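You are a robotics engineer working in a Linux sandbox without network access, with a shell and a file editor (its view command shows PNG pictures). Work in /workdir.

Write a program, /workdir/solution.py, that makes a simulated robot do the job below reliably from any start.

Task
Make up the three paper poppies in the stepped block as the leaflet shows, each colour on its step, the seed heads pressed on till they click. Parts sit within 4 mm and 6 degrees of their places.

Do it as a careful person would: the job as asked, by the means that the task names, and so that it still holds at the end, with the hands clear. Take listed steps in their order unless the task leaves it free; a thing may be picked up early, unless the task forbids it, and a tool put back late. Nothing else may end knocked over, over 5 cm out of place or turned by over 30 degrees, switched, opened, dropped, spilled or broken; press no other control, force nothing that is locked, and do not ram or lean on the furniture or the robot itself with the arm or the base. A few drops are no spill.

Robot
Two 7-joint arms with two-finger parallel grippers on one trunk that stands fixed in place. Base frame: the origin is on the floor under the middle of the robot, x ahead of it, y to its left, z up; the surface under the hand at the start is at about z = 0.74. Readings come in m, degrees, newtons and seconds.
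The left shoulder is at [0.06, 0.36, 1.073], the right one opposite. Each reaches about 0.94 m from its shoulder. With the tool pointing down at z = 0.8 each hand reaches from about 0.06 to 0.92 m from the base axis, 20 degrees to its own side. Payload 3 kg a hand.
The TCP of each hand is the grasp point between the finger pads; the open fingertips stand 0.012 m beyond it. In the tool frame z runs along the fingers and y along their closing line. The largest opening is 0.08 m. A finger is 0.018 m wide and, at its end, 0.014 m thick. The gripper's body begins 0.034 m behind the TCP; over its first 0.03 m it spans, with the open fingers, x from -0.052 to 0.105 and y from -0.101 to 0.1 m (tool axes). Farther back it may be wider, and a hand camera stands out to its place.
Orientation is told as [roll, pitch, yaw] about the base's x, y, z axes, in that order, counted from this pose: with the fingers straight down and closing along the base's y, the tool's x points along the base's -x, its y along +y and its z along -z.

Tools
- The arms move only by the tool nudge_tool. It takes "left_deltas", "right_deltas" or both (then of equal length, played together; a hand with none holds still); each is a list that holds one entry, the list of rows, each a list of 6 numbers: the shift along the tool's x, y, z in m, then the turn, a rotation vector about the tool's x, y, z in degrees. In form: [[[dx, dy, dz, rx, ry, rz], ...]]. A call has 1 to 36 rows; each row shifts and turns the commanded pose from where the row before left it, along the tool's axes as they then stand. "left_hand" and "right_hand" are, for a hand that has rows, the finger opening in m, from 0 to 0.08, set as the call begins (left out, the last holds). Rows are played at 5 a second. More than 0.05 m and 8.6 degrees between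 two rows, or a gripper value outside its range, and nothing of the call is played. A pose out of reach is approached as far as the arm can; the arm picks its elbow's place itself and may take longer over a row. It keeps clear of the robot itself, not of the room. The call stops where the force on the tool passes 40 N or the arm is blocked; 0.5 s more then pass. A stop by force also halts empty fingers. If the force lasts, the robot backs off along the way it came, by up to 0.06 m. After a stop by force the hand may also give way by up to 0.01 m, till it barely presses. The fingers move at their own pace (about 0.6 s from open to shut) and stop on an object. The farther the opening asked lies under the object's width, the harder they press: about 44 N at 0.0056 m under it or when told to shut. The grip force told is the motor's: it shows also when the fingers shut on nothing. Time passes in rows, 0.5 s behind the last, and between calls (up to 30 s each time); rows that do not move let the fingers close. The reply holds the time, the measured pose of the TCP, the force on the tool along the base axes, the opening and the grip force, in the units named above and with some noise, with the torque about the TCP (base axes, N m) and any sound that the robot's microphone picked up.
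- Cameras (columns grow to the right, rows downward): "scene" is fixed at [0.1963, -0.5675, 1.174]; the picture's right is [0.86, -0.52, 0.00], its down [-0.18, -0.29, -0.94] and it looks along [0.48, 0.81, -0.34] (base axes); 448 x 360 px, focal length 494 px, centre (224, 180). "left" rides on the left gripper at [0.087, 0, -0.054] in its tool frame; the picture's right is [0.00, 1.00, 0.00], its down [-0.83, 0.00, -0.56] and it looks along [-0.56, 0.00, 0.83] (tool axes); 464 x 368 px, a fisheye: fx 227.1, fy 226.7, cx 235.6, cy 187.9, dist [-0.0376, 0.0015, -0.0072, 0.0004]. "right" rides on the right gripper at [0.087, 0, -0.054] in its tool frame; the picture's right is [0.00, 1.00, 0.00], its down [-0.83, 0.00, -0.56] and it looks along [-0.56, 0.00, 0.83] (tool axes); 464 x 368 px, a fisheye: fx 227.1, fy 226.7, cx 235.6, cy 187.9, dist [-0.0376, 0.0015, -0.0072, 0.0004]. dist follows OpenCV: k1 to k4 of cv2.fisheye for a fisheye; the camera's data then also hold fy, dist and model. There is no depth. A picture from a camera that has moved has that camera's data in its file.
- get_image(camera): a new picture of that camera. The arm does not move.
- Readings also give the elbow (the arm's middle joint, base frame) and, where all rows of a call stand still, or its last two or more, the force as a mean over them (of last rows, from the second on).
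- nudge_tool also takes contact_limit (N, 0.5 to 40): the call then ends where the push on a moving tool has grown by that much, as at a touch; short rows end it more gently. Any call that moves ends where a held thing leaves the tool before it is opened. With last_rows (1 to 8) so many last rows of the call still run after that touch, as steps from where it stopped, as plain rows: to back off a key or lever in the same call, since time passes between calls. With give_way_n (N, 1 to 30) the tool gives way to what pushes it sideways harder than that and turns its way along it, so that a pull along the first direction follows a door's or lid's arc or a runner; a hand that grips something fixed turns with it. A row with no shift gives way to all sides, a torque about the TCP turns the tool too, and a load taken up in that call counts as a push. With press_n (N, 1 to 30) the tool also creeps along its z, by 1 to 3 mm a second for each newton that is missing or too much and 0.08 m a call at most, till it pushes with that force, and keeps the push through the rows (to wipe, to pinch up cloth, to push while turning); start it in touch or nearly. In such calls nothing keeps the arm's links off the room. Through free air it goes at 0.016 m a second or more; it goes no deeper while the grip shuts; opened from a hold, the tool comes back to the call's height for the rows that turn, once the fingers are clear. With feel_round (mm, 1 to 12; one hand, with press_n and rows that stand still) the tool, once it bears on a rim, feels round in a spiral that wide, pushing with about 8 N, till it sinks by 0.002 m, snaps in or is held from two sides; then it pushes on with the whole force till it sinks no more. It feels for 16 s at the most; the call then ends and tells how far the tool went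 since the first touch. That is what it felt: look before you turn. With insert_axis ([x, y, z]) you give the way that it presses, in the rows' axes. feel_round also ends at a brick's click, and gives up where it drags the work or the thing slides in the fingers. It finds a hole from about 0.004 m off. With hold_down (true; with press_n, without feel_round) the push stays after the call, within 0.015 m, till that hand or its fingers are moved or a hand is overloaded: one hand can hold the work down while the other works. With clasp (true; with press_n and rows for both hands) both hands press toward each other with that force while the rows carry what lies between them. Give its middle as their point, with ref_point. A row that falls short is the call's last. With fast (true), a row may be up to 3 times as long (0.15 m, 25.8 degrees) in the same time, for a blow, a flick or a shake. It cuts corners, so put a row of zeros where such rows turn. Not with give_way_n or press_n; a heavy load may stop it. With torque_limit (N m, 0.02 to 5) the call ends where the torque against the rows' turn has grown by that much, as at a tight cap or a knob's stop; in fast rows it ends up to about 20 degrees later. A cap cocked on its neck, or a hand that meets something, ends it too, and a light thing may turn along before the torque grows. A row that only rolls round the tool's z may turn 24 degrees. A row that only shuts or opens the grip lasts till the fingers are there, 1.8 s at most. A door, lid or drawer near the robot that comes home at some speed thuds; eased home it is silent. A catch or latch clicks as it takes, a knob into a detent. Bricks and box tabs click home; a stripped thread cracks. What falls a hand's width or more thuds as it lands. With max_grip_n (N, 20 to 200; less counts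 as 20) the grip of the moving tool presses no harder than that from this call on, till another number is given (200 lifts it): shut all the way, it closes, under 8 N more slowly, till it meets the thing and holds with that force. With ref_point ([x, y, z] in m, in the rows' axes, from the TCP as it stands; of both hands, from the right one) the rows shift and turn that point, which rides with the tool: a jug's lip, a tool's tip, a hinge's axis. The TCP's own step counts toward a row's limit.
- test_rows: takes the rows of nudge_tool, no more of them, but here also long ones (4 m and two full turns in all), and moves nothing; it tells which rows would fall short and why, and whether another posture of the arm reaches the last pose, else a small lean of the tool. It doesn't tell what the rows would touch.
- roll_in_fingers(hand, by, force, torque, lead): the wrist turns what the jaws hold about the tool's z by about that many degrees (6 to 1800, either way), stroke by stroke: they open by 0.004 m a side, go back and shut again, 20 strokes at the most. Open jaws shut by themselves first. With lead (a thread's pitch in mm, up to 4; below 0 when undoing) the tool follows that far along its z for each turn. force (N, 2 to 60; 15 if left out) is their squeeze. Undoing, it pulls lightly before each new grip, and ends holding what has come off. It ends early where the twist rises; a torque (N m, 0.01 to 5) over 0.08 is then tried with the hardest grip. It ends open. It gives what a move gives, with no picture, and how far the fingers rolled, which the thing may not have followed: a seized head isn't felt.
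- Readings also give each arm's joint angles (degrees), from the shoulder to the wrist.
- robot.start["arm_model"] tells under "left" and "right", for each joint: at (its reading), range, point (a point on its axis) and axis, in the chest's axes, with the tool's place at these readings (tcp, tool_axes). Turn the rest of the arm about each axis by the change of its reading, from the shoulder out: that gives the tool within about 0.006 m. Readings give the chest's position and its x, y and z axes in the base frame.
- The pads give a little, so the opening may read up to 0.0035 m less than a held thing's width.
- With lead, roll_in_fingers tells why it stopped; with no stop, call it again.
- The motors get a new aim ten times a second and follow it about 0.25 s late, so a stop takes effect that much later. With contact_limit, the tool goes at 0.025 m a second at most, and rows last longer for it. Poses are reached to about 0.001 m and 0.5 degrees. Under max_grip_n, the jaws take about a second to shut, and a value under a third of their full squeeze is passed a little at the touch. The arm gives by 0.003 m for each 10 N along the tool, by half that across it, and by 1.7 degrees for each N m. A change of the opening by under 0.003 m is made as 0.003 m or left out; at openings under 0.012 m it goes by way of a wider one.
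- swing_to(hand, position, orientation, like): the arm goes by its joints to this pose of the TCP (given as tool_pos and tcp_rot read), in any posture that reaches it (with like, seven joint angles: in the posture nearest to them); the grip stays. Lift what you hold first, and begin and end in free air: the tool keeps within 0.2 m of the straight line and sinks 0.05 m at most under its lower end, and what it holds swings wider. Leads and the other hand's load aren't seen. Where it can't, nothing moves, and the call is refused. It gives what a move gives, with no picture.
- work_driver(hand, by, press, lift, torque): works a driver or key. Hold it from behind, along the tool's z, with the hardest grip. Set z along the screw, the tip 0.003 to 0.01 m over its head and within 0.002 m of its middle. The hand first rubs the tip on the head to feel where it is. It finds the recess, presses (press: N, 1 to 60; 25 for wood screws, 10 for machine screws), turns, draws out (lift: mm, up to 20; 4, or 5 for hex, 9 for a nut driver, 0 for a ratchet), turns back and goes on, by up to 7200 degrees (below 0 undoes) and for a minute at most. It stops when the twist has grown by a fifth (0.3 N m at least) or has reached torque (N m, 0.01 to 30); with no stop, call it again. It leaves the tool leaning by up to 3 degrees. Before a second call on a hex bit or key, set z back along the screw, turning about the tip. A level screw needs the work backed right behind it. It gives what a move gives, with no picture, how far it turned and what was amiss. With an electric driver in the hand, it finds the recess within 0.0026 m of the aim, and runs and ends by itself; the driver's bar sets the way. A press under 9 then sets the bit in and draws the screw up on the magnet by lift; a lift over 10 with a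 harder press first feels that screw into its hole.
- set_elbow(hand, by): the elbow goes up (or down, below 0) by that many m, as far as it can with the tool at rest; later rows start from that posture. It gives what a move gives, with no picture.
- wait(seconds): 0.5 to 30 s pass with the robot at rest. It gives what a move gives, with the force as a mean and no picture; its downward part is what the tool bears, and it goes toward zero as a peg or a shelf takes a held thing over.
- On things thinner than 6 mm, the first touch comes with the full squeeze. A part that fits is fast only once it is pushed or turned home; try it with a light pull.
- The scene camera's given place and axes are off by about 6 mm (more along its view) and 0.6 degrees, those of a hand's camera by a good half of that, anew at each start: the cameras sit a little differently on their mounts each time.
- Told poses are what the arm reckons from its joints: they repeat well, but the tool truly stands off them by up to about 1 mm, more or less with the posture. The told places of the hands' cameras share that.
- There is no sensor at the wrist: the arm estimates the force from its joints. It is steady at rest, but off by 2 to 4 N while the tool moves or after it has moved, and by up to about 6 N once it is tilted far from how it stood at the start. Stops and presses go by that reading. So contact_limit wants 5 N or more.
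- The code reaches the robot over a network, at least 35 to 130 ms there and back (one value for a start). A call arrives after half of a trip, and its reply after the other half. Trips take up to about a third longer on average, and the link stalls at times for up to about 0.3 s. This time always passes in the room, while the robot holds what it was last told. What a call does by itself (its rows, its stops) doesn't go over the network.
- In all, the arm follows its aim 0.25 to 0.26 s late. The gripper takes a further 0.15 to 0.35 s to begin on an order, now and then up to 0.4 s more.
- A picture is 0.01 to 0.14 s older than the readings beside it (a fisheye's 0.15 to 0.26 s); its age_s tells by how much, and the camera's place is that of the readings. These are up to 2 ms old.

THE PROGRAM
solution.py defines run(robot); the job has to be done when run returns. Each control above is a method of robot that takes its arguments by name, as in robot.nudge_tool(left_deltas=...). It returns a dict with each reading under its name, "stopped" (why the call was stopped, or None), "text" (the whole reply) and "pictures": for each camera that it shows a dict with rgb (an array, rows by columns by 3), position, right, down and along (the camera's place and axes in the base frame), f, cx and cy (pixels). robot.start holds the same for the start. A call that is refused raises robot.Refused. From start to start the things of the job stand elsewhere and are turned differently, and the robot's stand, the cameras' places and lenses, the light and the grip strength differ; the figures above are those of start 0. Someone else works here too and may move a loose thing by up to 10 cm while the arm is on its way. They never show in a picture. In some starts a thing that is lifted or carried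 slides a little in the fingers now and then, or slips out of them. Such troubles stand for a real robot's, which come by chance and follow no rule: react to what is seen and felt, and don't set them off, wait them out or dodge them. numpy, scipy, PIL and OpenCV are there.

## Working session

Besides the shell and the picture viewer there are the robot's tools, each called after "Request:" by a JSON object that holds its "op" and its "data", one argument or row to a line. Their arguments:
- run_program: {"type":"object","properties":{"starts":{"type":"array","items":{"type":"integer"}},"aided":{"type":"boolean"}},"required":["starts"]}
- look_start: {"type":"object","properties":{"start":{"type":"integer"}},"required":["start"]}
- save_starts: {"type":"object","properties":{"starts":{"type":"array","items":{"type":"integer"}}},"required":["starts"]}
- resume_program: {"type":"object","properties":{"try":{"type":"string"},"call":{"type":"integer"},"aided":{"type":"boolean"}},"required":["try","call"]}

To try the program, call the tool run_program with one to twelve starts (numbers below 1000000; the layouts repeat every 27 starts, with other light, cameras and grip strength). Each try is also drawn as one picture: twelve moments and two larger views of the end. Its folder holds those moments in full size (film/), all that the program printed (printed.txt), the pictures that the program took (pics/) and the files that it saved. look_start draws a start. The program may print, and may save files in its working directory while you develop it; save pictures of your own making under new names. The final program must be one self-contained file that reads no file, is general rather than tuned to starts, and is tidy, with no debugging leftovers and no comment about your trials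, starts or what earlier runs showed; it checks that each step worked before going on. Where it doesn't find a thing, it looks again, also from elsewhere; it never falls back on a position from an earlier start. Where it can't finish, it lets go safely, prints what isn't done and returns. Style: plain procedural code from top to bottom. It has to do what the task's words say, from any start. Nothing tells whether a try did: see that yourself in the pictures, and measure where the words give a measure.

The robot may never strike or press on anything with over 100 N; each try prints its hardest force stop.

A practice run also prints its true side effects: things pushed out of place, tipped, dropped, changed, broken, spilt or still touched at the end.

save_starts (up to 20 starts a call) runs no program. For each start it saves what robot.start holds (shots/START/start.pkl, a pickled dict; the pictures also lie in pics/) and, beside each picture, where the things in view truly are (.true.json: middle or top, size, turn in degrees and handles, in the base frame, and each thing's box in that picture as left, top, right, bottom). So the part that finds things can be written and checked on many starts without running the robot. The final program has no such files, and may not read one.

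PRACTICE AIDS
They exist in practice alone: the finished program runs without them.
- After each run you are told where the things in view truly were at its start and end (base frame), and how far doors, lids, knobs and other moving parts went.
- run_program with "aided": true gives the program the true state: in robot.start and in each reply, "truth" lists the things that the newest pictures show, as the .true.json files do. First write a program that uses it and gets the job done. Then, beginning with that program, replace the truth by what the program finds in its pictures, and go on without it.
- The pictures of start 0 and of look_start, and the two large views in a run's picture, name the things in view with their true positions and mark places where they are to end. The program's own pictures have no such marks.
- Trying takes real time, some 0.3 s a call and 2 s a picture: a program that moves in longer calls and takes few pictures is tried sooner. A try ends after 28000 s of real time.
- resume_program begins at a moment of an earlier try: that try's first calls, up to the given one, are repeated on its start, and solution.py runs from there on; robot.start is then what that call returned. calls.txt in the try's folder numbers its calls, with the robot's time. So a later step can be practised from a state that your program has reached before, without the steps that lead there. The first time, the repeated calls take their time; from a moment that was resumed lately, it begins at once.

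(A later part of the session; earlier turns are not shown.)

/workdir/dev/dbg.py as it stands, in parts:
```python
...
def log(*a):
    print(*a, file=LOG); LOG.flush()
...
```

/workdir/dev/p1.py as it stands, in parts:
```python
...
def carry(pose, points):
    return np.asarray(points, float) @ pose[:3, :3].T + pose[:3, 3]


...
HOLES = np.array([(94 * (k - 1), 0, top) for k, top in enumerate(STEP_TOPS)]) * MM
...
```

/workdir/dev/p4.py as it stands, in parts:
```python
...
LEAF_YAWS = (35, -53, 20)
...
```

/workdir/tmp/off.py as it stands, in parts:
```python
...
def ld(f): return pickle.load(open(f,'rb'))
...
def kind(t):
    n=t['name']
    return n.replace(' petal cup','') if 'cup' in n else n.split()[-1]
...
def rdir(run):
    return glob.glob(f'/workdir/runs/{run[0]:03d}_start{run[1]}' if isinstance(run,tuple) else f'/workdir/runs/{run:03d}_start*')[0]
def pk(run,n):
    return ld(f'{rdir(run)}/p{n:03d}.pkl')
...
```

```bash
cd /workdir && grep -c "np.ones((9, 9)" dev/p2.py; grep -n "^FOUND" dev/p5.py; ls dev; cat > tmp/lg.sh <<'EOF'
#!/bin/sh
# lg.sh run start from_pic to_pic [all]
awk -v a=$3 -v b=$4 '/^  pic/{n=$2; next} n>=a && n<=b {print "p" n, $0}' /workdir/runs/$(printf %03d $1)_start$2/log.txt | if [ -z "$5" ]; then grep -v '     t='; else cat; fi | sed 's/  */ /g; s/the force on the tool changed by as much as was asked.*/TOUCH/' | cut -c1-${W:-165}
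EOF
cat > tmp/callof.sh <<'EOF'
#!/bin/sh
grep get_image /workdir/runs/$(printf %03d $1)_start$2/calls.txt | sed -n ${3}p | cut -d' ' -f1
EOF
chmod +x tmp/*.sh; W=150 tmp/lg.sh 29 65 97 100 all | head -32; echo ....; W=150 tmp/lg.sh 29 65 113 113 all | head -8; echo; W=150 tmp/lg.sh 29 76 39 40 all | head -24; echo ...; W=150 tmp/lg.sh 29 76 118 118 all | head -18
```

```text
1
6:FOUND = 0.38
cam.py
dbg.py
e1.py
e10.py
e11.py
e12.py
e13.py
e14.py
e2.py
e3.py
e4.py
e5.py
e6.py
e7.py
e8.py
e9.py
lib0.py
p1.py
p2.py
p3.py
p4.py
p5.py
p97 close head v2 m0.72 moved [-0.3 -0.2 0.1] est-true [ 1.2 -1.6 0.1] tilt 90.0/90 yaw 86/87.0
p97 t=707 r n=2 move [708.1 24. 753.4] [-0.3, 0.1, 87.1] F [0.8, -1.2, 0.9] op 0.044 
p97 t=708 r n=2 move [708.1 24.1 754.5] [0.2, 0.3, 87.1] F [0.5, 0.5, 2.2] op 0.044 
p97 t=711 r n=7 set_fingers [708.1 24.1 754.6] [0.2, 0.3, 87.1] F [0.6, 0.6, 2.2] op 0.017 
p97 t=713 r n=6 move [708.1 24.1 794.4] [0.2, 0.3, 87.1] F [0.6, 1.0, 0.7] op 0.0167 
p97 OVER
p97 t=717 r n=14 move [ 451.1 -0.8 1030.7] [-0.1, -45.0, 90.1] F [0.7, 2.2, 1.6] op 0.0167 
p97 t=719 r n=3 move [ 450.2 -0.3 1000.1] [0.0, -44.9, 90.1] F [1.2, 0.8, 2.6] op 0.0167 
p98 hold head m0.72 at [4.2 0.1 5.7] change [0. 0.1 0.3] 0.3deg est-true [ 0.1 -0.3 -1. ] tilt 45.1/45 yaw 90/-77.0
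p98 t=723 l n=18 move [ 430.7 53.9 1047.7] [-0.3, -45.3, -89.6] F [0.4, 2.4, 1.9] op 0.034 
p99 t=724 l n=2 move [ 470.7 54.7 1047.1] [0.3, -45.0, -90.0] F [0.0, 1.1, 2.9] op 0.034 
p100 t=726 l n=5 move [ 450.6 38.1 1027.5] [0.3, -45.0, -90.0] F [0.8, 2.3, 1.4] op 0.034 
p100 t=728 l n=6 feel_to [ 450.8 24.9 1015.3] [0.0, -45.1, -90.1] F [1.8, 2.4, 1.5] op 0.034 
p100 feel short [0.2 0. 0.2]
p100 t=730 l n=7 set_fingers [ 450.7 25. 1015.3] [-0.1, -45.1, -90.1] F [1.0, 2.2, 1.5] op 0.0167 
p100 t=732 r n=7 set_fingers [ 450.3 -0.6 1000.3] [0.0, -44.9, 90.1] F [0.2, 0.5, 3.2] op 0.0338 
p100 t=734 l n=5 move [ 450.6 81.6 1072.1] [0.0, -45.1, -90.1] F [0.1, 0.5, 2.0] op 0.0 stopped in row 5 (left hand): the held thing left the tool; th
p100 TROUBLE the left hand did not get there: stopped in row 5 (left hand): the held thing left the tool; the commanded pose is now the measured one m
p100 t=735 l n=2 recover [ 450.6 81.5 1072. ] [0.0, -45.1, -90.1] F [0.1, 0.5, 1.9] op 0.0 
p100 t=736 r n=3 recover [ 450.5 -0.7 1030.5] [-0.1, -44.9, 90.1] F [1.6, 0.6, 1.9] op 0.0338 
p100 SURVEY
p100 t=741 r n=19 move [ 420.5 -501.1 1050.6] [-0.2, 0.1, 0.0] F [1.0, 1.5, 1.0] op 0.0338 
p100 t=746 l n=19 move [ 420.1 300.3 1049.7] [0.1, -0.1, 0.1] F [1.1, 0.1, 0.1] op 0.0 
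....
p113 close head v2 m0.92 moved [-0.3 -0.2 0.2] est-true [-0.5 -2. 0.2] tilt 90.0/90 yaw 59/-29.0
p113 t=806 r n=2 move [430. -20.1 754. ] [0.1, -0.1, 60.0] F [1.5, 1.5, 1.9] op 0.0437 
p113 t=810 r n=7 set_fingers [430. -20.2 754. ] [0.1, -0.1, 59.5] F [0.0, 1.1, 0.2] op 0.017 
p113 t=811 r n=5 move [429.8 -20.7 794.6] [0.1, -0.1, 59.5] F [1.5, 1.7, 0.8] op 0.017 
p113 OVER
p113 t=815 r n=17 move [ 446.4 -2.2 1030.2] [0.0, -36.0, 83.7] F [1.9, 0.8, 2.9] op 0.0 stopped in row 15 (right hand): the held thing left the tool; 
p113 TROUBLE the right hand did not get there: stopped in row 15 (right hand): the held thing left the tool; the commanded pose is now the measured on
p113 t=816 l n=2 recover [ 420.4 499.8 1049.6] [-0.1, 0.1, -0.1] F [-0.1, -0.4, -2.1] op 0.0 

p39 close head v1 m0.80 moved [ 0.3 -0.7 0. ] est-true [-0.4 -1.3 0. ] tilt 90.0/90 yaw 117/116.0
p39 t=275 r n=2 move [ 806.1 -132.1 789.2] [0.1, -11.9, -82.9] F [1.5, -0.8, 0.7] op 0.0441 
p39 t=277 r n=10 feel_to [ 805.8 -132.2 755.4] [0.1, -12.0, -82.9] F [1.8, -1.5, 2.6] op 0.0441 
p39 feel short [ 0.4 0.1 -0.2]
p40 close head v2 m0.64 moved [0.2 0.1 0.1] est-true [-0.3 -1.2 0.1] tilt 90.0/90 yaw 117/116.0
p40 t=279 r n=2 move [ 805.8 -132.2 755.5] [0.1, -11.9, -82.9] F [1.8, -1.5, 2.7] op 0.0441 
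p40 t=281 r n=7 set_fingers [ 806.1 -132.2 755.8] [-0.4, -12.1, -82.8] F [1.3, 0.3, 1.9] op 0.0171 
p40 t=283 r n=6 move [ 806.2 -132.5 795.7] [-0.4, -12.1, -82.8] F [2.0, 1.3, 0.5] op 0.0171 
p40 DOWN head
p40 t=285 r n=36 move [ 805.6 -132.2 1020.1] [-0.5, -12.1, -82.8] F [1.7, 0.3, -0.1] op 0.0171 ['right hand out of reach, approached as far as the arm
p40 TROUBLE the right hand did not get there: out of reach match 0.6415094339622641
p40 t=286 l n=2 recover [ 419. 498.8 1047.4] [0.0, -0.2, 0.2] F [0.1, -1.0, 1.8] op 0.022 
p40 t=287 r n=2 recover [ 804.1 -132.6 1029.3] [-0.4, -12.1, -82.8] F [2.2, -0.1, -0.5] op 0.0171 
p40 DOWN head
p40 t=292 r n=31 move [ 569.8 -180.7 1030.4] [-0.5, -12.2, 53.7] F [1.3, 0.5, -0.3] op 0.0 stopped in row 19 (right hand): the held thing left the too
p40 TROUBLE the right hand did not get there: stopped in row 19 (right hand): the held thing left the tool; the commanded pose is now the measured one
p40 t=293 l n=2 recover [ 418.6 496.7 1047.3] [0.0, -0.2, 0.2] F [-0.1, -1.1, 1.2] op 0.022 
p40 t=294 r n=2 recover [ 570.2 -180.5 1030. ] [-0.5, -12.1, 53.7] F [1.8, -0.8, -0.3] op 0.0 
p40 SURVEY
p40 t=297 r n=11 move [ 420.2 -500. 1050.2] [-0.2, -0.1, -0.1] F [1.3, 1.8, 0.8] op 0.0 
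p40 t=299 l n=7 move [ 419.9 299. 1049. ] [0.1, -0.2, 0.2] F [0.6, -0.5, 1.4] op 0.022 
...
p118 t=820 l n=5 move [ 449. 36.6 1028.1] [0.2, -45.2, -90.0] F [-1.4, 0.0, 0.6] op 0.0339 
p118 t=822 l n=6 feel_to [ 449.1 24.2 1015.6] [0.2, -45.2, -90.0] F [0.1, 1.0, 1.1] op 0.0339 
p118 feel short [-0.4 0. 0.5]
p118 t=824 l n=7 set_fingers [ 449.2 24.3 1015.6] [0.2, -45.2, -90.0] F [1.0, 1.1, 1.2] op 0.0168 
p118 t=827 r n=7 set_fingers [449.6 -0.9 999.9] [-0.4, -45.0, 90.2] F [2.6, 0.8, 0.4] op 0.0336 
p118 t=828 l n=5 move [ 448.9 81.7 1071. ] [0.1, -45.2, -90.0] F [0.2, -0.7, 1.0] op 0.0168 
p118 t=833 r n=19 move [ 419.2 -501.5 1049.3] [0.3, 0.1, -0.1] F [0.7, 1.0, 1.3] op 0.0336 
p118 PUT head 1 call 376
p118 t=835 l n=12 move [ 573.1 199.6 1044.3] [-0.3, -17.0, -70.4] F [-0.5, -0.2, 2.2] op 0.0 stopped in row 8 (left hand): the held thing left the too
p118 TROUBLE the left hand did not get there: stopped in row 8 (left hand): the held thing left the tool; the commanded pose is now the measured one m
p118 t=836 l n=2 recover [ 573. 199.5 1044.2] [-0.2, -17.0, -70.4] F [-0.4, -0.7, 1.6] op 0.0 
p118 t=837 r n=2 recover [ 419.2 -500.6 1049.1] [0.2, 0.0, 0.0] F [1.0, -1.4, 0.5] op 0.0336 
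p118 SURVEY
p118 t=840 l n=13 move [ 420. 300.1 1050.5] [0.0, 0.1, -0.1] F [1.6, 0.2, 1.7] op 0.0 
```

```bash
cd /workdir && for s in 65 76; do echo == $s; grep -h "  hold" runs/029_start$s/log.txt | sed 's/  */ /g' | cut -c1-130; done
```

```text
== 65
 hold stem m0.99 at [ 39.1 -0.1 102.6] change [-0.2 -0.1 -0.8] 0.2deg est-true [-1.3 2.6 1.3] tilt 0.3/1 yaw -1/-91.0
 hold stem m0.75 at [ 40.9 -0.2 101.4] change [ 1.9 -0.2 -1.2] 1.1deg est-true [-0.9 1.9 1.6] tilt 1.3/2 yaw -1/-90.0
 hold stem m1.00 at [ 39.8 -0.2 104.3] change [ 1.1 -0.2 1.2] 0.5deg est-true [-1.3 1. 1.2] tilt 0.5/1 yaw 13/-76.0
 hold stem m0.72 at [ 41.9 -0.5 103.1] change [ 2.1 -0.5 -1.2] 1.2deg est-true [-1.9 1. 1.4] tilt 1.0/1 yaw 13/-76.0
 hold stem m0.98 at [51.3 -0.2 97.3] change [-0.9 -0.2 0.3] 0.7deg est-true [-1.2 1.6 0.7] tilt 0.5/0 yaw 28/-61.0
 hold stem m0.73 at [52.3 -0.3 96.3] change [ 1. -0.3 -1. ] 0.6deg est-true [-1.3 1.6 1. ] tilt 0.7/1 yaw 28/-61.0
 hold collar m0.72 at [-0.2 0.1 18.9] change [-0.1 0.1 0.1] 0.4deg est-true [0.3 1.1 1.4] tilt 0.4/0 yaw -56/-57.0
 hold collar m0.85 at [ 0.8 0.2 18.8] change [1. 0.2 0.1] 3.9deg est-true [1. 0.6 1. ] tilt 3.7/4 yaw -67/-66.0
 hold collar m0.69 at [-0. 0.3 19. ] change [-0. 0.3 -0.2] 0.4deg est-true [1.2 0.6 1.5] tilt 0.5/0 yaw -129/-130.0
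 hold collar m0.97 at [ 0.6 -0. 18.6] change [ 0.6 -0. -0.4] 2.6deg est-true [0.7 0.8 0.8] tilt 2.6/3 yaw -138/-138.0
 hold collar m0.74 at [-0.5 0.1 18.4] change [-0. 0.1 -0.5] 0.3deg est-true [0.4 0.7 0.4] tilt 0.1/0 yaw -41/-40.0
 hold collar m0.88 at [-0.5 0.1 18.5] change [-0. 0.1 0.1] 0.2deg est-true [0.6 0.7 0.1] tilt 0.2/0 yaw -40/-40.0
 hold large pink m0.74 at [ 1.2 0.1 29.9] change [ 0.4 0.1 -1. ] 0.7deg est-true [0.4 0.6 1.1] tilt 0.7/0 yaw 174/169.0
 hold large pink m0.79 at [ 1.2 0.2 29.7] change [-0. 0.2 -0.2] 0.2deg est-true [-0.3 0.5 2. ] tilt 0.3/1 yaw 176/171.0
 hold large yellow m0.84 at [-0. 0.1 30.7] change [ 0.4 0.1 -0.7] 0.5deg est-true [-0.5 0.7 0.3] tilt 0.7/0 yaw 103/-44.0
 hold large yellow m0.82 at [-0. -0.1 30.5] change [ 0. -0.1 -0.2] 0.2deg est-true [-0.3 0.5 1.2] tilt 0.1/0 yaw 104/-44.0
 hold large orange m0.80 at [-0.2 0.3 31. ] change [-0.2 0.3 0. ] 0.5deg est-true [ 0.6 1. -0.3] tilt 0.7/0 yaw 36/-116.0
 hold large orange m0.79 at [-0.4 0.1 30.7] change [-0.2 0.1 -0.3] 0.3deg est-true [-0.3 0.7 0.7] tilt 0.5/1 yaw 31/-121.0
 hold small pink m0.77 at [ 0.7 -0. 28.5] change [ 0.4 -0. -0.5] 1.6deg est-true [1. 1.5 0.6] tilt 1.6/0 yaw 102/-171.0
 hold small yellow m0.50 at [-3.5 -1.2 27.2] change [-3.8 -1.2 -1.9] 7.4deg est-true [ 3.3 1.4 -0. ] tilt 7.2/14 yaw 6/-78.0
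 hold small yellow m0.50 at [-5.4 -0.4 27.1] change [-1.8 -0.4 -0.8] 3.9deg est-true [ 4.5 0.9 -0.9] tilt 4.0/17 yaw 12/-68.0
 hold small yellow m0.80 at [ 0.3 0.5 29.1] change [ 0. 0.5 -0.1] 0.6deg est-true [0.2 0.7 0.6] tilt 0.7/0 yaw 14/-82.0
 hold small orange m0.77 at [ 0.5 0.3 29.1] change [ 0.1 0.3 -0.1] 0.2deg est-true [0. 1.3 0.8] tilt 0.4/0 yaw 13/8.0
 hold head m0.76 at [4.6 0. 4.8] change [-0. 0. -0.2] 0.8deg est-true [ 0.4 -1. -0.3] tilt 46.0/45 yaw 90/-83.0
 hold head m1.00 at [-0.2 0.1 31.1] change [-0. 0.1 0.5] 0.3deg est-true [-0.2 1.8 0.3] tilt 0.5/1 yaw 116/-57.0
 hold head m0.72 at [4.2 0.1 5.7] change [0. 0.1 0.3] 0.3deg est-true [ 0.1 -0.3 -1. ] tilt 45.1/45 yaw 90/-77.0
 hold head m0.86 at [ 4.6 -0. 4.9] change [-0.1 -0. -0.3] 1.6deg est-true [ 0.4 -0.7 -1.6] tilt 46.8/45 yaw 90/-153.0
 hold head m0.93 at [ 0.2 -0.1 31.2] change [-0. -0.1 0.6] 0.2deg est-true [-0.4 1.5 0.3] tilt 0.2/1 yaw 174/-116.0
 hold head m0.81 at [ 4.6 -0. 5.1] change [-0. -0. -0.1] 0.9deg est-true [ 0.7 -0.5 -0.5] tilt 46.0/45 yaw 90/-90.0
 hold head m0.96 at [ 0. -0. 30.8] change [-0. -0. 0.2] 0.1deg est-true [-1. 1.8 0.1] tilt 0.2/1 yaw 128/-47.0
== 76
 hold stem m0.99 at [ 21.2 0.1 108.8] change [-0.6 0.1 -0.1] 0.4deg est-true [-1.5 1.3 -0. ] tilt 0.4/0 yaw 0/-85.0
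 hold stem m0.75 at [ 23.2 0.1 107.8] change [ 2. 0.1 -1. ] 1.1deg est-true [-2. 1.4 0.8] tilt 1.2/1 yaw 0/-85.0
 hold stem m0.99 at [ 37.9 -0.4 103.4] change [-0.7 -0.4 0. ] 0.6deg est-true [-2.3 0.9 1.2] tilt 0.7/1 yaw 15/-70.0
 hold stem m0.73 at [ 39.7 -0.4 102.2] change [ 1.8 -0.4 -1.2] 1.1deg est-true [-3.1 1.9 1. ] tilt 1.0/2 yaw 15/-70.0
 hold stem m0.98 at [ 38.4 -0.6 103.3] change [-0.7 -0.6 -0.1] 0.6deg est-true [-1.9 1.2 0.8] tilt 0.5/1 yaw 15/-72.0
 hold stem m0.74 at [ 39.6 -0.6 102.3] change [ 1.2 -0.6 -1. ] 0.8deg est-true [-2.6 1. 0.8] tilt 0.8/1 yaw 15/-72.0
 hold collar m0.71 at [ 0.1 -0. 18.6] change [-0.1 -0. 0.2] 0.3deg est-true [-0.1 0.9 -0.2] tilt 0.3/0 yaw -70/-71.0
 hold collar m0.88 at [ 0.7 0.1 18.4] change [0.7 0.1 0.2] 2.7deg est-true [-0.5 0.8 0.2] tilt 2.5/3 yaw -78/-77.0
 hold collar m0.72 at [ 0.1 0.1 19.4] change [-0.1 0.1 0.1] 0.3deg est-true [ 0.5 0.6 -0.3] tilt 0.7/0 yaw 38/-143.0
 hold collar m0.94 at [ 0.6 -0. 19.1] change [ 0.5 -0. 0.2] 2.0deg est-true [-0.3 0.5 0.3] tilt 2.0/2 yaw 28/-151.0
 hold collar m0.74 at [-0.1 0. 19.2] change [-0.1 0. 0. ] 0.1deg est-true [-0.1 0.9 0.2] tilt 0.2/0 yaw 125/125.0
 hold collar m0.84 at [-0.2 -0. 19.3] change [-0.1 -0. 0.1] 0.4deg est-true [-0.1 -0. -0.2] tilt 0.4/0 yaw 124/124.0
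 hold large pink m0.81 at [-0.3 0.3 30.7] change [-0.3 0.3 -0.2] 0.7deg est-true [0. 1.2 0.2] tilt 0.5/0 yaw 161/-57.0
 hold large pink m0.79 at [-0.2 0.3 30.6] change [ 0.1 0.3 -0.1] 0.4deg est-true [-0.2 0.7 -0.6] tilt 0.6/1 yaw 162/-56.0
 hold large yellow m0.80 at [-0.1 -0.1 31.1] change [ 0. -0.1 -0.2] 0.5deg est-true [-0.5 1.2 0. ] tilt 0.0/1 yaw 91/-129.0
 hold large yellow m0.86 at [ 0. -0.1 30.8] change [ 0.2 -0.1 -0.3] 0.6deg est-true [-0.3 0.6 -0.1] tilt 0.6/0 yaw 90/-130.0
 hold large orange m0.86 at [-0.5 -0. 31.2] change [-0.6 -0. 0.1] 1.0deg est-true [-0.4 0.7 -0.9] tilt 0.8/0 yaw 19/-130.0
 hold large orange m0.88 at [-0.8 0.1 31.2] change [-0.2 0.1 0. ] 0.3deg est-true [ 0.3 -0. -0.5] tilt 0.4/1 yaw 17/-130.0
 hold small pink m0.68 at [-0. -0.1 29. ] change [-0. -0.1 -0.4] 0.8deg est-true [-0.3 0.5 -0.5] tilt 1.0/0 yaw 1/175.0
 hold small yellow m0.71 at [-0.2 0.3 29. ] change [-0.2 0.3 0.2] 0.1deg est-true [-0. 0.5 0.1] tilt 0.2/1 yaw 85/79.0
 hold small orange m0.81 at [-0.1 -0.1 29. ] change [ 0.1 -0.1 -0.5] 1.0deg est-true [-0.1 0.4 0.4] tilt 1.2/0 yaw 92/89.0
 hold head m0.55 at [ 4.8 -0. 4. ] change [-0.1 -0. -0.8] 0.3deg est-true [-0.4 -2.6 -1.9] tilt 45.0/45 yaw 90/137.0
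 hold head m0.95 at [-0.4 -0.1 30.4] change [-0. -0.1 -0.1] 0.2deg est-true [-0.8 1.5 -0.8] tilt 0.2/0 yaw -86/157.0
 hold head m0.62 at [ 4.5 -0. 4.4] change [-0. -0. -0.2] 0.1deg est-true [ 0.1 -1.7 -1.7] tilt 45.3/45 yaw 90/-104.0
 hold head m0.61 at [4. 0. 4.1] change [-0. 0. -0.6] 0.3deg est-true [ 0.2 -1.3 -1.4] tilt 45.6/45 yaw 90/70.0
 hold head m1.00 at [-0.1 -0.1 30.9] change [-0. -0.1 -0.2] 0.1deg est-true [-0.4 0.7 -0.5] tilt 0.1/0 yaw 56/121.0
 hold head m0.64 at [4.2 0. 5.1] change [-0. 0. -0.2] 0.3deg est-true [-0.4 -1.8 -1.2] tilt 45.3/45 yaw 90/-91.0
 hold head m0.97 at [-0.2 0. 30.8] change [-0. 0. 0.2] 0.1deg est-true [-1.4 1.4 -0.2] tilt 0.3/1 yaw 8/-46.0
```

```bash
cd /workdir && grep -n "left the tool\|thud" runs/0*/log.txt | grep -v TROUBLE | sed 's/  */ /g; s/the commanded pose is now the measured one//' | cut -c1-230; for f in runs/020_start14 runs/024_start14; do n=$(grep -n "left the tool\|thud" $f/log.txt | head -1 | cut -d: -f1); sed -n "$((n-9)),$((n))p" $f/log.txt | sed 's/  */ /g' | cut -c1-150; echo; done
```

```text
runs/018_start1/log.txt:611: t=750 r n=19 move [ 418.9 -499.6 1049.2] [0.0, 0.2, -0.2] F [-1.4, 0.5, 0.8] op 0.0167 ['heard: thud, thud']
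runs/018_start1/log.txt:747: t=999 r n=8 move [ 540.4 -49.6 1050.2] [-0.1, 0.0, 45.2] F [0.0, 0.8, 0.2] op 0.017 ['heard: thud']
runs/018_start8/log.txt:638: t=774 l n=6 move [725.8 307.8 960.5] [-0.1, 0.0, -43.0] F [2.3, -1.0, -2.6] op 0.022 ['heard: thud']
runs/020_start13/log.txt:453: t=607 l n=11 move [ 419.3 301.1 1049.9] [-0.1, -0.1, -0.3] F [2.3, -0.6, -0.1] op 0.0082 stopped in row 11 (left hand): the held thing left the tool;  ['heard: thud']
runs/020_start14/log.txt:400: t=511 l n=6 move [534.1 -48.3 804.1] [0.1, 0.0, -90.0] F [-0.9, 1.5, 0.8] op 0.0371 stopped in row 5 (left hand): the held thing left the tool;  
runs/024_start10/log.txt:811: t=916 l n=7 recover [718.3 247.9 950.9] [0.4, 0.2, -98.8] F [0.8, 1.7, 0.7] op 0.0198 stopped in row 1 (left hand): the held thing left the tool;  
runs/024_start14/log.txt:636: t=727 l n=13 move [ 547. 180. 1050.] [-0.1, -21.5, -70.8] F [0.3, -0.5, 0.8] op 0.0 stopped in row 7 (left hand): the held thing left the tool;  ['heard: thud']
runs/024_start5/log.txt:967: t=1148 l n=18 move [ 430.6 321.2 1060.8] [-0.2, -13.6, -36.3] F [0.2, 1.5, 1.0] op 0.0319 stopped in row 11 (left hand): the held thing left the tool;  ['heard: thud']
runs/024_start5/log.txt:1014: t=1203 l n=11 move [ 530.8 88.1 1057.7] [-0.2, -20.7, -77.1] F [0.6, 0.2, 0.1] op 0.0 stopped in row 5 (left hand): the held thing left the tool;  ['heard: thud']
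runs/024_start5/log.txt:1059: t=1281 r n=14 move [ 427.8 68.8 1030.9] [0.0, -32.8, 88.8] F [-0.5, -0.2, 0.4] op 0.0008 stopped in row 12 (right hand): the held thing left the tool;  ['heard: thud']
runs/029_start65/log.txt:637: t=734 l n=5 move [ 450.6 81.6 1072.1] [0.0, -45.1, -90.1] F [0.1, 0.5, 2.0] op 0.0 stopped in row 5 (left hand): the held thing left the tool;  ['heard: thud']
runs/029_start65/log.txt:681: t=815 r n=17 move [ 446.4 -2.2 1030.2] [0.0, -36.0, 83.7] F [1.9, 0.8, 2.9] op 0.0 stopped in row 15 (right hand): the held thing left the tool;  ['heard: thud']
runs/029_start76/log.txt:220: t=292 r n=31 move [ 569.8 -180.7 1030.4] [-0.5, -12.2, 53.7] F [1.3, 0.5, -0.3] op 0.0 stopped in row 19 (right hand): the held thing left the tool;  ['heard: thud']
runs/029_start76/log.txt:689: t=835 l n=12 move [ 573.1 199.6 1044.3] [-0.3, -17.0, -70.4] F [-0.5, -0.2, 2.2] op 0.0 stopped in row 8 (left hand): the held thing left the tool;  ['heard: thud']
 pic 78 left
 close small pink v1 m0.95 moved [1.8 2.2 0.2] est-true [-0.6 1.3 0.2] tilt 0.0/0 yaw -30/-34.0
 t=503 l n=2 move [533.7 -46.5 802.9] [0.0, 0.1, -89.9] F [-0.6, 0.1, 0.7] op 0.0716 
 t=506 l n=10 feel_to [533.3 -46.7 768.3] [0.0, 0.1, -89.9] F [1.3, -0.2, 1.5] op 0.0716 
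 feel short [-0.1 0. -0.4]
 pic 79 left
 close small pink v2 m0.92 moved [ 0. -0.3 -0. ] est-true [-0.6 1. 0.2] tilt 0.0/0 yaw -30/-34.0
 t=507 l n=2 move [533.4 -46.7 768.5] [0.0, 0.1, -89.9] F [1.3, 0.0, 1.5] op 0.0716 
 t=510 l n=7 set_fingers [533.7 -47.2 768.6] [0.0, 0.1, -89.9] F [1.3, 0.1, 1.2] op 0.0497 
 t=511 l n=6 move [534.1 -48.3 804.1] [0.1, 0.0, -90.0] F [-0.9, 1.5, 0.8] op 0.0371 stopped in row 5 (left hand): the held thing left the tool; the c

 pic 107 left
 t=712 l n=5 move [ 449.1 39.8 1028.9] [-0.1, -45.7, -89.9] F [0.7, 0.0, 2.2] op 0.0338 
 t=713 l n=6 feel_to [ 449.4 26.7 1017. ] [0.0, -45.7, -89.9] F [0.3, 0.8, 1.4] op 0.0338 
 feel short [ 0.2 -0.3 0.9]
 t=716 l n=7 set_fingers [ 449.2 26.7 1017. ] [-0.1, -45.7, -89.9] F [-1.6, 1.2, 1.4] op 0.0169 
 t=718 r n=7 set_fingers [ 449.1 0.1 1000.6] [-0.5, -45.1, 90.3] F [0.6, 2.1, 0.9] op 0.0338 
 t=720 l n=5 move [ 449.7 84.7 1072.3] [0.1, -45.7, -90.3] F [-0.3, -2.4, 0.9] op 0.0169 
 t=724 r n=19 move [ 418.1 -500. 1049.8] [0.1, -0.1, 0.0] F [-1.0, 2.1, -0.4] op 0.0338 
PUT head 1 call 343
 t=727 l n=13 move [ 547. 180. 1050.] [-0.1, -21.5, -70.8] F [0.3, -0.5, 0.8] op 0.0 stopped in row 7 (left hand): the held thing left the tool; the c
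```

```bash
cd /workdir && for n in 967 1014 1059; do sed -n "$((n-12)),$((n))p" runs/024_start5/log.txt | sed 's/  */ /g' | cut -c1-130 | grep -v "^ pic\|feel"; echo; done; n=453; sed -n "$((n-7)),$((n))p" runs/020_start13/log.txt | sed 's/  */ /g' | cut -c1-130
```

```text
 t=1134 l n=2 move [ 451.7 27.7 1027. ] [-0.2, -33.4, -89.7] F [7.2, 9.0, 7.0] op 0.046 
 t=1136 l n=2 move [ 451.2 27.6 1026.7] [0.1, -33.1, -90.2] F [7.0, 9.5, 7.8] op 0.046 
 t=1141 l n=7 set_fingers [ 447.2 21.7 1020.5] [-0.5, -33.2, -90.4] F [0.1, 2.1, -0.3] op 0.0376 
 t=1142 l n=5 move [ 449.7 60.7 1077.3] [0.1, -33.0, -89.6] F [-0.2, -0.2, 0.2] op 0.0376 
TROUBLE the fingers missed the head match 0.7211538461538461
 t=1143 l n=2 recover [ 449.7 60.7 1077.2] [0.1, -33.0, -89.7] F [-0.4, 0.0, 0.0] op 0.0376 
 t=1145 r n=4 recover [ 450.8 -4.6 1027.5] [0.0, -45.3, 89.9] F [-0.6, -0.2, -0.7] op 0.0171 
OVER
 t=1148 l n=18 move [ 430.6 321.2 1060.8] [-0.2, -13.6, -36.3] F [0.2, 1.5, 1.0] op 0.0319 stopped in row 11 (left hand): the held

 t=1185 l n=2 move [ 450. 26.7 1023.1] [0.0, -32.5, -90.0] F [-0.6, 0.0, 1.2] op 0.035 
 t=1186 l n=2 move [ 450. 26.7 1023.2] [0.0, -32.6, -90.0] F [-0.5, 0.0, 1.2] op 0.035 
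 t=1187 l n=2 move [ 449. 27. 1023.] [0.0, -32.6, -90.0] F [-0.7, 0.2, 1.6] op 0.035 
 t=1194 l n=7 set_fingers [ 450.3 18.5 1009.2] [0.0, -32.8, -89.8] F [1.1, 3.9, 4.4] op 0.0167 
 t=1196 r n=7 set_fingers [451.7 -3.1 997.1] [0.2, -44.6, 89.7] F [1.7, -3.6, -4.1] op 0.0338 
 t=1197 l n=5 move [ 449.1 60.5 1074.1] [-0.1, -32.7, -89.9] F [0.0, 1.0, 0.1] op 0.0167 
 t=1202 r n=19 move [ 420.1 -502.6 1050.7] [-0.1, 0.1, -0.2] F [-0.4, -0.3, -1.8] op 0.0338 
PUT head 2 call 567
 t=1203 l n=11 move [ 530.8 88.1 1057.7] [-0.2, -20.7, -77.1] F [0.6, 0.2, 0.1] op 0.0 stopped in row 5 (left hand): the held thin

 close head v1 m0.97 moved [ 1.5 -1.5 0. ] est-true [ 1.4 -1.9 -0.1] tilt 90.0/90 yaw 85/177.0
 t=1267 r n=2 move [367.7 250.2 788.1] [0.0, -0.1, 85.3] F [-0.5, -0.1, -0.4] op 0.0441 
 close head v2 m0.88 moved [ 0.2 -0.1 0.3] est-true [ 1.3 -1.9 0.2] tilt 90.0/90 yaw 86/177.0
 t=1271 r n=2 move [368.3 250.1 753.6] [0.0, -0.1, 85.3] F [-0.1, -0.4, 1.2] op 0.0441 
 t=1272 r n=2 move [367.6 249.7 755. ] [-0.1, -0.1, 85.3] F [-0.4, -0.5, 0.4] op 0.0441 
 t=1273 r n=2 move [367.5 249.7 753.8] [0.0, -0.1, 85.3] F [-0.3, -0.7, 0.6] op 0.0441 
 t=1276 r n=7 set_fingers [367.3 250.2 754.1] [0.0, -0.1, 85.3] F [-0.3, -0.9, 0.9] op 0.0163 
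 t=1278 r n=6 move [367.2 250.5 793.6] [0.0, -0.1, 85.3] F [-0.3, -0.4, -1.5] op 0.0163 
OVER
 t=1281 r n=14 move [ 427.8 68.8 1030.9] [0.0, -32.8, 88.8] F [-0.5, -0.2, 0.4] op 0.0008 stopped in row 12 (right hand): the held

 pic 101 left
 t=601 l n=3 move [679.6 392.5 952.5] [0.0, 2.3, -65.0] F [0.9, 2.0, 0.4] op 0.016 
 pic 102 left
TROUBLE the collar does not sit in the hand as it should match 0.25650557620817843
 t=603 l n=7 recover [ 679.8 393.3 1030. ] [0.0, 2.3, -65.0] F [0.2, -0.2, -1.0] op 0.016 
 t=604 r n=2 recover [ 420. -499.9 1050.1] [0.1, 0.2, -0.1] F [0.6, -0.8, 0.4] op 0.08 
SURVEY
 t=607 l n=11 move [ 419.3 301.1 1049.9] [-0.1, -0.1, -0.3] F [2.3, -0.6, -0.1] op 0.0082 stopped in row 11 (left hand): the held 
```

```bash
cd /workdir/tmp && cat > trace.py <<'EOF'
"""trace.py run start kind: changes of true state over pictures"""
from off import *
import sys
r=(int(sys.argv[1]),int(sys.argv[2]));K=sys.argv[3];first=int(sys.argv[4]) if len(sys.argv)>4 else 1
last=None
for n in range(first,len(glob.glob(rdir(r)+'/p*.pkl'))+1):
    d=pk(r,n);s=[(tuple(int(round(c*1000)) for c in t['centre']),int(t['yaw']),t['tilt']) for t in d['truth'] if kind(t).startswith(K)]
    if s!=last: print(n,d['why'][-4:-2],s)
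    last=s
EOF
python3 trace.py 29 76 collar 66 | cut -c1-170; python3 trace.py 29 65 collar 44 | cut -c1-170;  python3 trace.py 29 65 head 98 | cut -c1-170; python3 trace.py 29 76 head 38 | cut -c1-170
```

```text
66 ['g', 'check_seated'] [((668, 279, 819), -141, 0), ((668, 186, 807), -69, 0), ((526, 144, 751), 34, 0)]
69 ['put_on', 'sight'] [((668, 279, 819), -141, 0), ((668, 186, 807), -69, 0), ((651, 356, 942), 124, 0)]
70 ['put_on', 'sight'] [((668, 279, 819), -141, 0), ((668, 186, 807), -69, 0), ((683, 394, 943), 125, 0)]
71 ['g', 'put_on'] [((668, 279, 819), -141, 0), ((668, 186, 807), -69, 0), ((667, 374, 870), 124, 0)]
72 ['g', 'check_seated'] [((668, 279, 819), -141, 0), ((668, 186, 807), -69, 0), ((667, 374, 831), 124, 0)]
89 ['g', 'put_on'] [((668, 279, 819), -141, 0), ((668, 186, 807), -69, 0), ((667, 373, 831), 124, 0)]
90 ['g', 'check_seated'] [((668, 279, 819), -141, 0), ((668, 186, 807), -69, 0), ((667, 374, 831), 124, 0)]
105 ['g', 'check_seated'] [((668, 279, 819), -141, 0), ((668, 186, 807), -69, 0), ((667, 374, 831), 88, 0)]
44 ['put_on', 'sight'] [((710, 166, 807), -55, 0), ((643, 334, 943), -40, 0), ((687, 256, 819), -127, 0)]
45 ['put_on', 'sight'] [((710, 166, 807), -55, 0), ((685, 362, 943), -40, 0), ((687, 256, 819), -127, 0)]
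46 ['g', 'put_on'] [((710, 166, 807), -55, 0), ((664, 347, 870), -40, 0), ((687, 256, 819), -127, 0)]
47 ['g', 'check_seated'] [((710, 166, 807), -55, 0), ((664, 347, 831), -40, 0), ((687, 256, 819), -127, 0)]
64 ['g', 'put_on'] [((710, 166, 807), -55, 0), ((664, 347, 831), -40, 1), ((687, 256, 819), -127, 0)]
65 ['g', 'check_seated'] [((710, 166, 807), -55, 0), ((664, 348, 831), -40, 0), ((687, 256, 819), -127, 0)]
70 ['g', 'check_seated'] [((710, 165, 807), -55, 0), ((664, 348, 831), -40, 0), ((687, 256, 819), -127, 0)]
87 ['g', 'check_seated'] [((710, 165, 807), -55, 0), ((664, 347, 831), -31, 0), ((687, 256, 819), -127, 0)]
140 ['g', 'check_seated'] [((710, 165, 807), -55, 0), ((664, 348, 831), -31, 0), ((687, 256, 819), -127, 0)]
98 ['g', 'hand_over'] [((601, -83, 749), 74, 90), ((710, 166, 890), -57, 0), ((450, 12, 1005), -77, 45)]
101 ['g', 'survey'] [((601, -83, 749), 74, 90), ((710, 166, 890), -57, 0), ((436, -9, 749), -29, 90)]
114 ['g', 'survey'] [((601, -83, 749), 74, 90), ((710, 166, 890), -57, 0), ((468, -33, 749), -55, 90)]
127 ['g', 'hand_over'] [((601, -83, 749), 74, 90), ((710, 166, 890), -57, 0), ((450, 12, 1005), -153, 45)]
130 ['put_on', 'sight'] [((601, -83, 749), 74, 90), ((710, 166, 890), -57, 0), ((665, 245, 934), -116, 1)]
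131 ['put_on', 'sight'] [((601, -83, 749), 74, 90), ((710, 166, 890), -57, 0), ((709, 269, 935), -116, 1)]
132 ['g', 'check_seated'] [((601, -83, 749), 74, 90), ((710, 166, 890), -57, 0), ((688, 256, 903), -116, 0)]
133 ['g', 'take_up'] [((601, -83, 749), 74, 90), ((710, 166, 890), -57, 0), ((687, 257, 902), -116, 0)]
135 ['g', 'hand_over'] [((449, 13, 1004), -90, 45), ((710, 166, 890), -57, 0), ((687, 257, 902), -116, 0)]
138 ['put_on', 'sight'] [((647, 332, 947), -47, 1), ((710, 166, 890), -57, 0), ((687, 257, 902), -116, 0)]
139 ['put_on', 'sight'] [((683, 366, 947), -47, 1), ((710, 166, 890), -57, 0), ((687, 257, 902), -116, 0)]
140 ['g', 'check_seated'] [((665, 348, 915), -48, 0), ((710, 166, 890), -57, 0), ((687, 257, 902), -116, 0)]
38 ['g', 'check_seated'] [((465, -89, 749), 164, 90), ((573, -79, 749), -66, 90), ((806, -132, 749), 116, 90)]
41 ['g', 'survey'] [((465, -89, 749), 164, 90), ((573, -79, 749), -66, 90), ((510, -133, 749), 125, 90)]
54 ['g', 'set_down'] [((465, -89, 749), 164, 90), ((573, -79, 749), -66, 90), ((417, -212, 749), 125, 90)]
108 ['g', 'hand_over'] [((465, -89, 749), 164, 90), ((573, -79, 749), -66, 90), ((450, 13, 1007), 137, 45)]
111 ['put_on', 'sight'] [((465, -89, 749), 164, 90), ((573, -79, 749), -66, 90), ((647, 174, 924), 157, 0)]
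112 ['put_on', 'sight'] [((465, -89, 749), 164, 90), ((573, -79, 749), -66, 90), ((690, 199, 924), 157, 0)]
113 ['g', 'check_seated'] [((465, -89, 749), 164, 90), ((573, -79, 749), -66, 90), ((668, 186, 891), 158, 0)]
114 ['g', 'take_up'] [((465, -89, 749), 164, 90), ((573, -79, 749), -66, 90), ((668, 186, 890), 158, 0)]
116 ['g', 'hand_over'] [((450, 12, 1006), -104, 45), ((573, -79, 749), -66, 90), ((668, 186, 890), 158, 0)]
119 ['g', 'survey'] [((543, 246, 749), -173, 90), ((573, -79, 749), -66, 90), ((668, 186, 890), 158, 0)]
132 ['g', 'set_down'] [((438, 267, 749), 52, 90), ((573, -79, 749), -66, 90), ((668, 186, 890), 158, 0)]
135 ['g', 'hand_over'] [((450, 13, 1007), 70, 45), ((573, -79, 749), -66, 90), ((668, 186, 890), 158, 0)]
136 ['g', 'hand_over'] [((450, 14, 1007), 70, 45), ((573, -79, 749), -66, 90), ((668, 186, 890), 158, 0)]
138 ['put_on', 'sight'] [((651, 264, 937), 121, 0), ((573, -79, 749), -66, 90), ((668, 186, 890), 158, 0)]
139 ['put_on', 'sight'] [((685, 299, 936), 121, 0), ((573, -79, 749), -66, 90), ((668, 186, 890), 158, 0)]
140 ['g', 'check_seated'] [((667, 280, 903), 123, 0), ((573, -79, 749), -66, 90), ((668, 186, 890), 158, 0)]
141 ['g', 'take_up'] [((667, 280, 902), 123, 0), ((573, -79, 749), -66, 90), ((668, 186, 890), 158, 0)]
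143 ['g', 'hand_over'] [((667, 280, 902), 123, 0), ((450, 13, 1005), -91, 45), ((668, 186, 890), 158, 0)]
144 ['g', 'hand_over'] [((667, 280, 902), 123, 0), ((449, 14, 1005), -91, 45), ((668, 186, 890), 158, 0)]
145 ['g', 'hand_over'] [((667, 280, 902), 123, 0), ((449, 13, 1005), -91, 45), ((668, 186, 890), 158, 0)]
146 ['put_on', 'sight'] [((667, 280, 902), 123, 0), ((650, 357, 948), -46, 1), ((668, 186, 890), 158, 0)]
147 ['put_on', 'sight'] [((667, 280, 902), 123, 0), ((686, 392, 947), -46, 1), ((668, 186, 890), 158, 0)]
148 ['g', 'check_seated'] [((667, 280, 902), 123, 0), ((667, 374, 915), -46, 0), ((668, 186, 890), 158, 0)]
```

```bash
cd /workdir/tmp && cat > t1.py <<'EOF'
from off import *
for r,ns in (((29,76),range(101,107)),((29,65),range(83,89))):
    for n in ns:
        d=pk(r,n);H=carry(d['job']['block'],HOLES[0])
        print(n,d['why'][-3],[(kind(t),tuple(int(round(c*1000)) for c in t['centre']),int(t['yaw']),t['tilt']) for t in d['truth'] if np.linalg.norm(t['centre'][:2]-H[:2])<.045])
EOF
python3 t1.py; cd ..; W=140 tmp/lg.sh 29 76 103 105 all | head -20;  W=140 tmp/lg.sh 29 65 85 87 all | head -20
```

```text
101 take_up [('large orange', (667, 374, 896), -130, 0), ('stem', (667, 374, 838), -72, 0), ('collar', (667, 374, 831), 124, 0)]
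102 take_up [('large orange', (667, 374, 896), -130, 0), ('stem', (667, 374, 838), -72, 0), ('collar', (667, 374, 831), 124, 0)]
103 sight [('large orange', (667, 374, 896), -130, 0), ('small orange', (641, 374, 946), 89, 0), ('stem', (667, 374, 838), -72, 0), ('collar', (667, 374, 831), 124, 0)]
104 sight [('large orange', (667, 374, 896), -130, 0), ('small orange', (692, 375, 946), 89, 0), ('stem', (667, 374, 838), -72, 0), ('collar', (667, 374, 831), 124, 0)]
105 check_seated [('large orange', (667, 374, 896), -121, 0), ('small orange', (667, 374, 903), 87, 0), ('stem', (667, 374, 838), -66, 0), ('collar', (667, 374, 831), 88, 0)]
106 take_up [('large orange', (667, 374, 896), -121, 0), ('small orange', (667, 374, 903), 87, 0), ('stem', (667, 374, 838), -66, 0), ('collar', (667, 374, 831), 88, 0)]
83 take_up [('large orange', (664, 348, 896), -120, 0), ('collar', (664, 348, 831), -40, 0), ('stem', (664, 348, 838), -61, 0)]
84 take_up [('large orange', (664, 348, 896), -120, 0), ('collar', (664, 348, 831), -40, 0), ('stem', (664, 348, 838), -61, 0)]
85 sight [('large orange', (664, 348, 896), -120, 0), ('small orange', (642, 335, 945), 8, 0), ('collar', (664, 348, 831), -40, 0), ('stem', (664, 348, 838), -61, 0)]
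86 sight [('large orange', (664, 348, 896), -120, 0), ('small orange', (687, 358, 945), 8, 0), ('collar', (664, 348, 831), -40, 0), ('stem', (664, 348, 838), -61, 0)]
87 check_seated [('large orange', (665, 347, 896), -118, 0), ('small orange', (665, 348, 903), 8, 0), ('collar', (664, 347, 831), -31, 0), ('stem', (665, 348, 838), -94, 0)]
88 take_up [('large orange', (665, 347, 896), -118, 0), ('small orange', (665, 348, 903), 8, 0), ('collar', (664, 347, 831), -31, 0), ('stem', (665, 348, 838), -94, 0)]
p103 t=696 l n=3 move [692. 375.7 961.9] [0.0, 0.2, -88.8] F [0.3, 0.0, 2.0] op 0.0458 
p104 hold small orange m0.81 at [-0.1 -0.1 29. ] change [ 0.1 -0.1 -0.5] 1.0deg est-true [-0.1 0.4 0.4] tilt 1.2/0 yaw 92/89.0
p104 mouth m0.97 [666.7 374. 906.5] off nominal [-0.4 -1.5 0.8]
p104 t=698 l n=2 move [666.7 374.7 953.5] [-0.2, -0.8, -90.7] F [0.5, 0.0, 2.3] op 0.0458 
p104 t=699 l n=3 move [666.8 374.9 938.6] [0.1, -1.2, -90.7] F [-0.2, -1.2, 1.9] op 0.0458 
p104 t=701 l n=6 slip_on [666.5 374.4 931.1] [0.1, -1.2, -90.7] F [-0.4, -0.6, 1.6] op 0.0458 
p104 t=702 l n=3 feel_to [666.6 374.3 927.7] [0.1, -1.2, -90.7] F [-0.3, 0.1, 1.6] op 0.0458 
p104 feel short [-0.2 -0.4 0.3]
p104 probe small True taps 1 off [0. 0.] err [0. 0.2 0.1] z -7.8
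p104 t=704 l n=7 set_fingers [666.6 374.2 927.7] [0.1, -1.2, -90.7] F [-0.3, 0.1, 1.8] op 0.0717 
p104 t=706 l n=6 move [666. 374.3 972.5] [0.1, -1.2, -90.7] F [-0.5, 0.6, -0.2] op 0.0717 
p105 seated m0.82 small orange est-true [ 0.1 1.5 -0.7] tilt 0.0/0 yaw -90/87.0
p105 TAKE head at [ 403.1 -220.5 748.7] build=True [(4.0, 'r', 32, 0)]
p105 t=710 l n=15 move [ 419.8 499.1 1050. ] [0.3, -0.2, 0.0] F [0.9, -1.0, 0.8] op 0.0717 
p105 t=713 r n=9 move [ 406.8 -218. 1030.7] [-0.3, -0.1, 32.4] F [1.1, -0.2, 0.3] op 0.0441 
p105 t=715 r n=9 move [ 407.6 -217.8 794.1] [0.2, 0.1, 32.3] F [0.4, -0.7, 2.1] op 0.0441 
p85 t=596 l n=3 move [687. 358.7 961.4] [0.1, 0.1, -63.1] F [-0.4, 1.0, -0.4] op 0.047 
p86 hold small orange m0.77 at [ 0.5 0.3 29.1] change [ 0.1 0.3 -0.1] 0.2deg est-true [0. 1.3 0.8] tilt 0.4/0 yaw 13/8.0
p86 mouth m0.87 [663.9 348.5 906.7] off nominal [-0.7 0.1 0.5]
p86 t=597 l n=2 move [664.3 348.2 953.3] [0.1, -0.4, -62.6] F [0.9, 0.2, -0.2] op 0.047 
p86 t=599 l n=3 move [663.7 348.1 938.7] [0.1, -0.4, -62.6] F [1.0, 1.0, 0.9] op 0.047 
p86 t=600 l n=6 slip_on [663.7 348.2 931.9] [0.0, -0.4, -62.6] F [0.2, 0.3, 1.4] op 0.047 
p86 t=602 l n=3 feel_to [663.8 348.1 926.9] [0.0, -0.4, -62.6] F [1.1, 0.7, -0.1] op 0.047 
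p86 feel short [ 0. 0.1 -0.3]
p86 probe small True taps 1 off [0. 0.] err [-0.1 0.1 -0.1] z -8.9
p86 t=604 l n=7 set_fingers [663.8 348.2 926.9] [0.0, -0.4, -62.6] F [1.3, 0.7, -0.3] op 0.0721 
p86 t=606 l n=6 move [663.9 348.2 972.4] [0.0, -0.4, -62.6] F [-0.4, 1.8, 0.2] op 0.0721 
p87 seated m0.84 small orange est-true [-0.4 0.4 -0.3] tilt 0.0/0 yaw -76/8.0
p87 TAKE head at [574.7 57.1 749. ] build=True [(4.0, 'r', -232, 0)]
p87 t=609 l n=11 move [ 419.3 498.6 1050.2] [-0.1, 0.0, 0.3] F [0.8, 2.1, -0.4] op 0.0721 
p87 t=615 r n=18 move [ 571.6 60.8 1029.4] [0.2, -0.2, 128.0] F [-1.0, 0.9, 0.6] op 0.0435 
p87 t=617 r n=9 move [572.4 60.4 794.8] [0.1, 0.2, 127.9] F [1.7, -0.1, 2.8] op 0.0435 
```

```bash
cd /workdir/tmp && cat > jolt.py <<'EOF'
"""jolt.py RUN..: turns of seated collars/stems and final errors"""
from off import *
import sys
for run in sys.argv[1:]:
  for dd in sorted(glob.glob(f'/workdir/runs/{int(run):03d}_start*'),key=lambda d:int(d.split('start')[1])):
    last={};out=[];fin={};B=None
    for n,f in enumerate(sorted(glob.glob(dd+'/p*.pkl')),1):
        d=ld(f);job=d['job']
        if 'block' not in job or not d['truth']: continue
        for t in d['truth']:
            if kind(t)=='block': B=t
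        for t in d['truth']:
            k=kind(t).split()[0]
            for s in range(3):
                H=carry(job['block'],HOLES[s])
                if np.linalg.norm(t['centre'][:2]-H[:2])<.006 and any(b.startswith(k) for b in job['built'][s]):
                    fin[k,s]=t
                    if (k,s) in last and k in('collar','stem'):
                        dy=(t['yaw']-last[k,s]+180)%360-180
                        if abs(dy)>=(2 if k=='collar' else 12): out.append(f"p{n} {k}{s} {dy:+.0f} ({d['why'][-3]} {len(job['built'][s])})")
                    last[k,s]=t['yaw']
    e=[round((fin['collar',s]['yaw']-B['yaw']-LEAF_YAWS[s]+90)%180-90) for s in range(3) if ('collar',s) in fin]
    print(dd.split('/')[-1],'leaf err',e,'; '.join(out))
EOF
python3 jolt.py 24 28 29
```

```text
024_start5 leaf err [-1, 0, 2] 
024_start10 leaf err [-1, -4, 0] p138 collar1 -3 (sight 3)
024_start11 leaf err [] 
024_start12 leaf err [] 
024_start13 leaf err [] 
024_start14 leaf err [0, 1, 1] 
028_start20 leaf err [-1, 0, 1] 
028_start22 leaf err [0, 0, -3] p124 collar2 -3 (check_seated 4)
029_start54 leaf err [1, 1, 1] 
029_start55 leaf err [1, -1, 0] 
029_start56 leaf err [1, 1, 1] 
029_start57 leaf err [-2, 0, 1] 
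029_start58 leaf err [0, 1, 1] 
029_start60 leaf err [1, 0, 3] p103 collar2 +2 (check_seated 4)
029_start61 leaf err [0, -1, -1] 
029_start62 leaf err [-2, -2, 0] p104 collar0 +6 (check_seated 3); p131 collar0 -6 (check_seated 4)
029_start65 leaf err [10, 2, 1] p70 stem2 +12 (check_seated 3); p87 collar0 +9 (check_seated 3); p87 stem0 -33 (check_seated 3)
029_start66 leaf err [0, 0, 0] 
029_start69 leaf err [-1, 0, -3] p82 collar2 -3 (check_seated 3)
029_start76 leaf err [-37, 2, 1] p105 collar0 -36 (check_seated 3)
```

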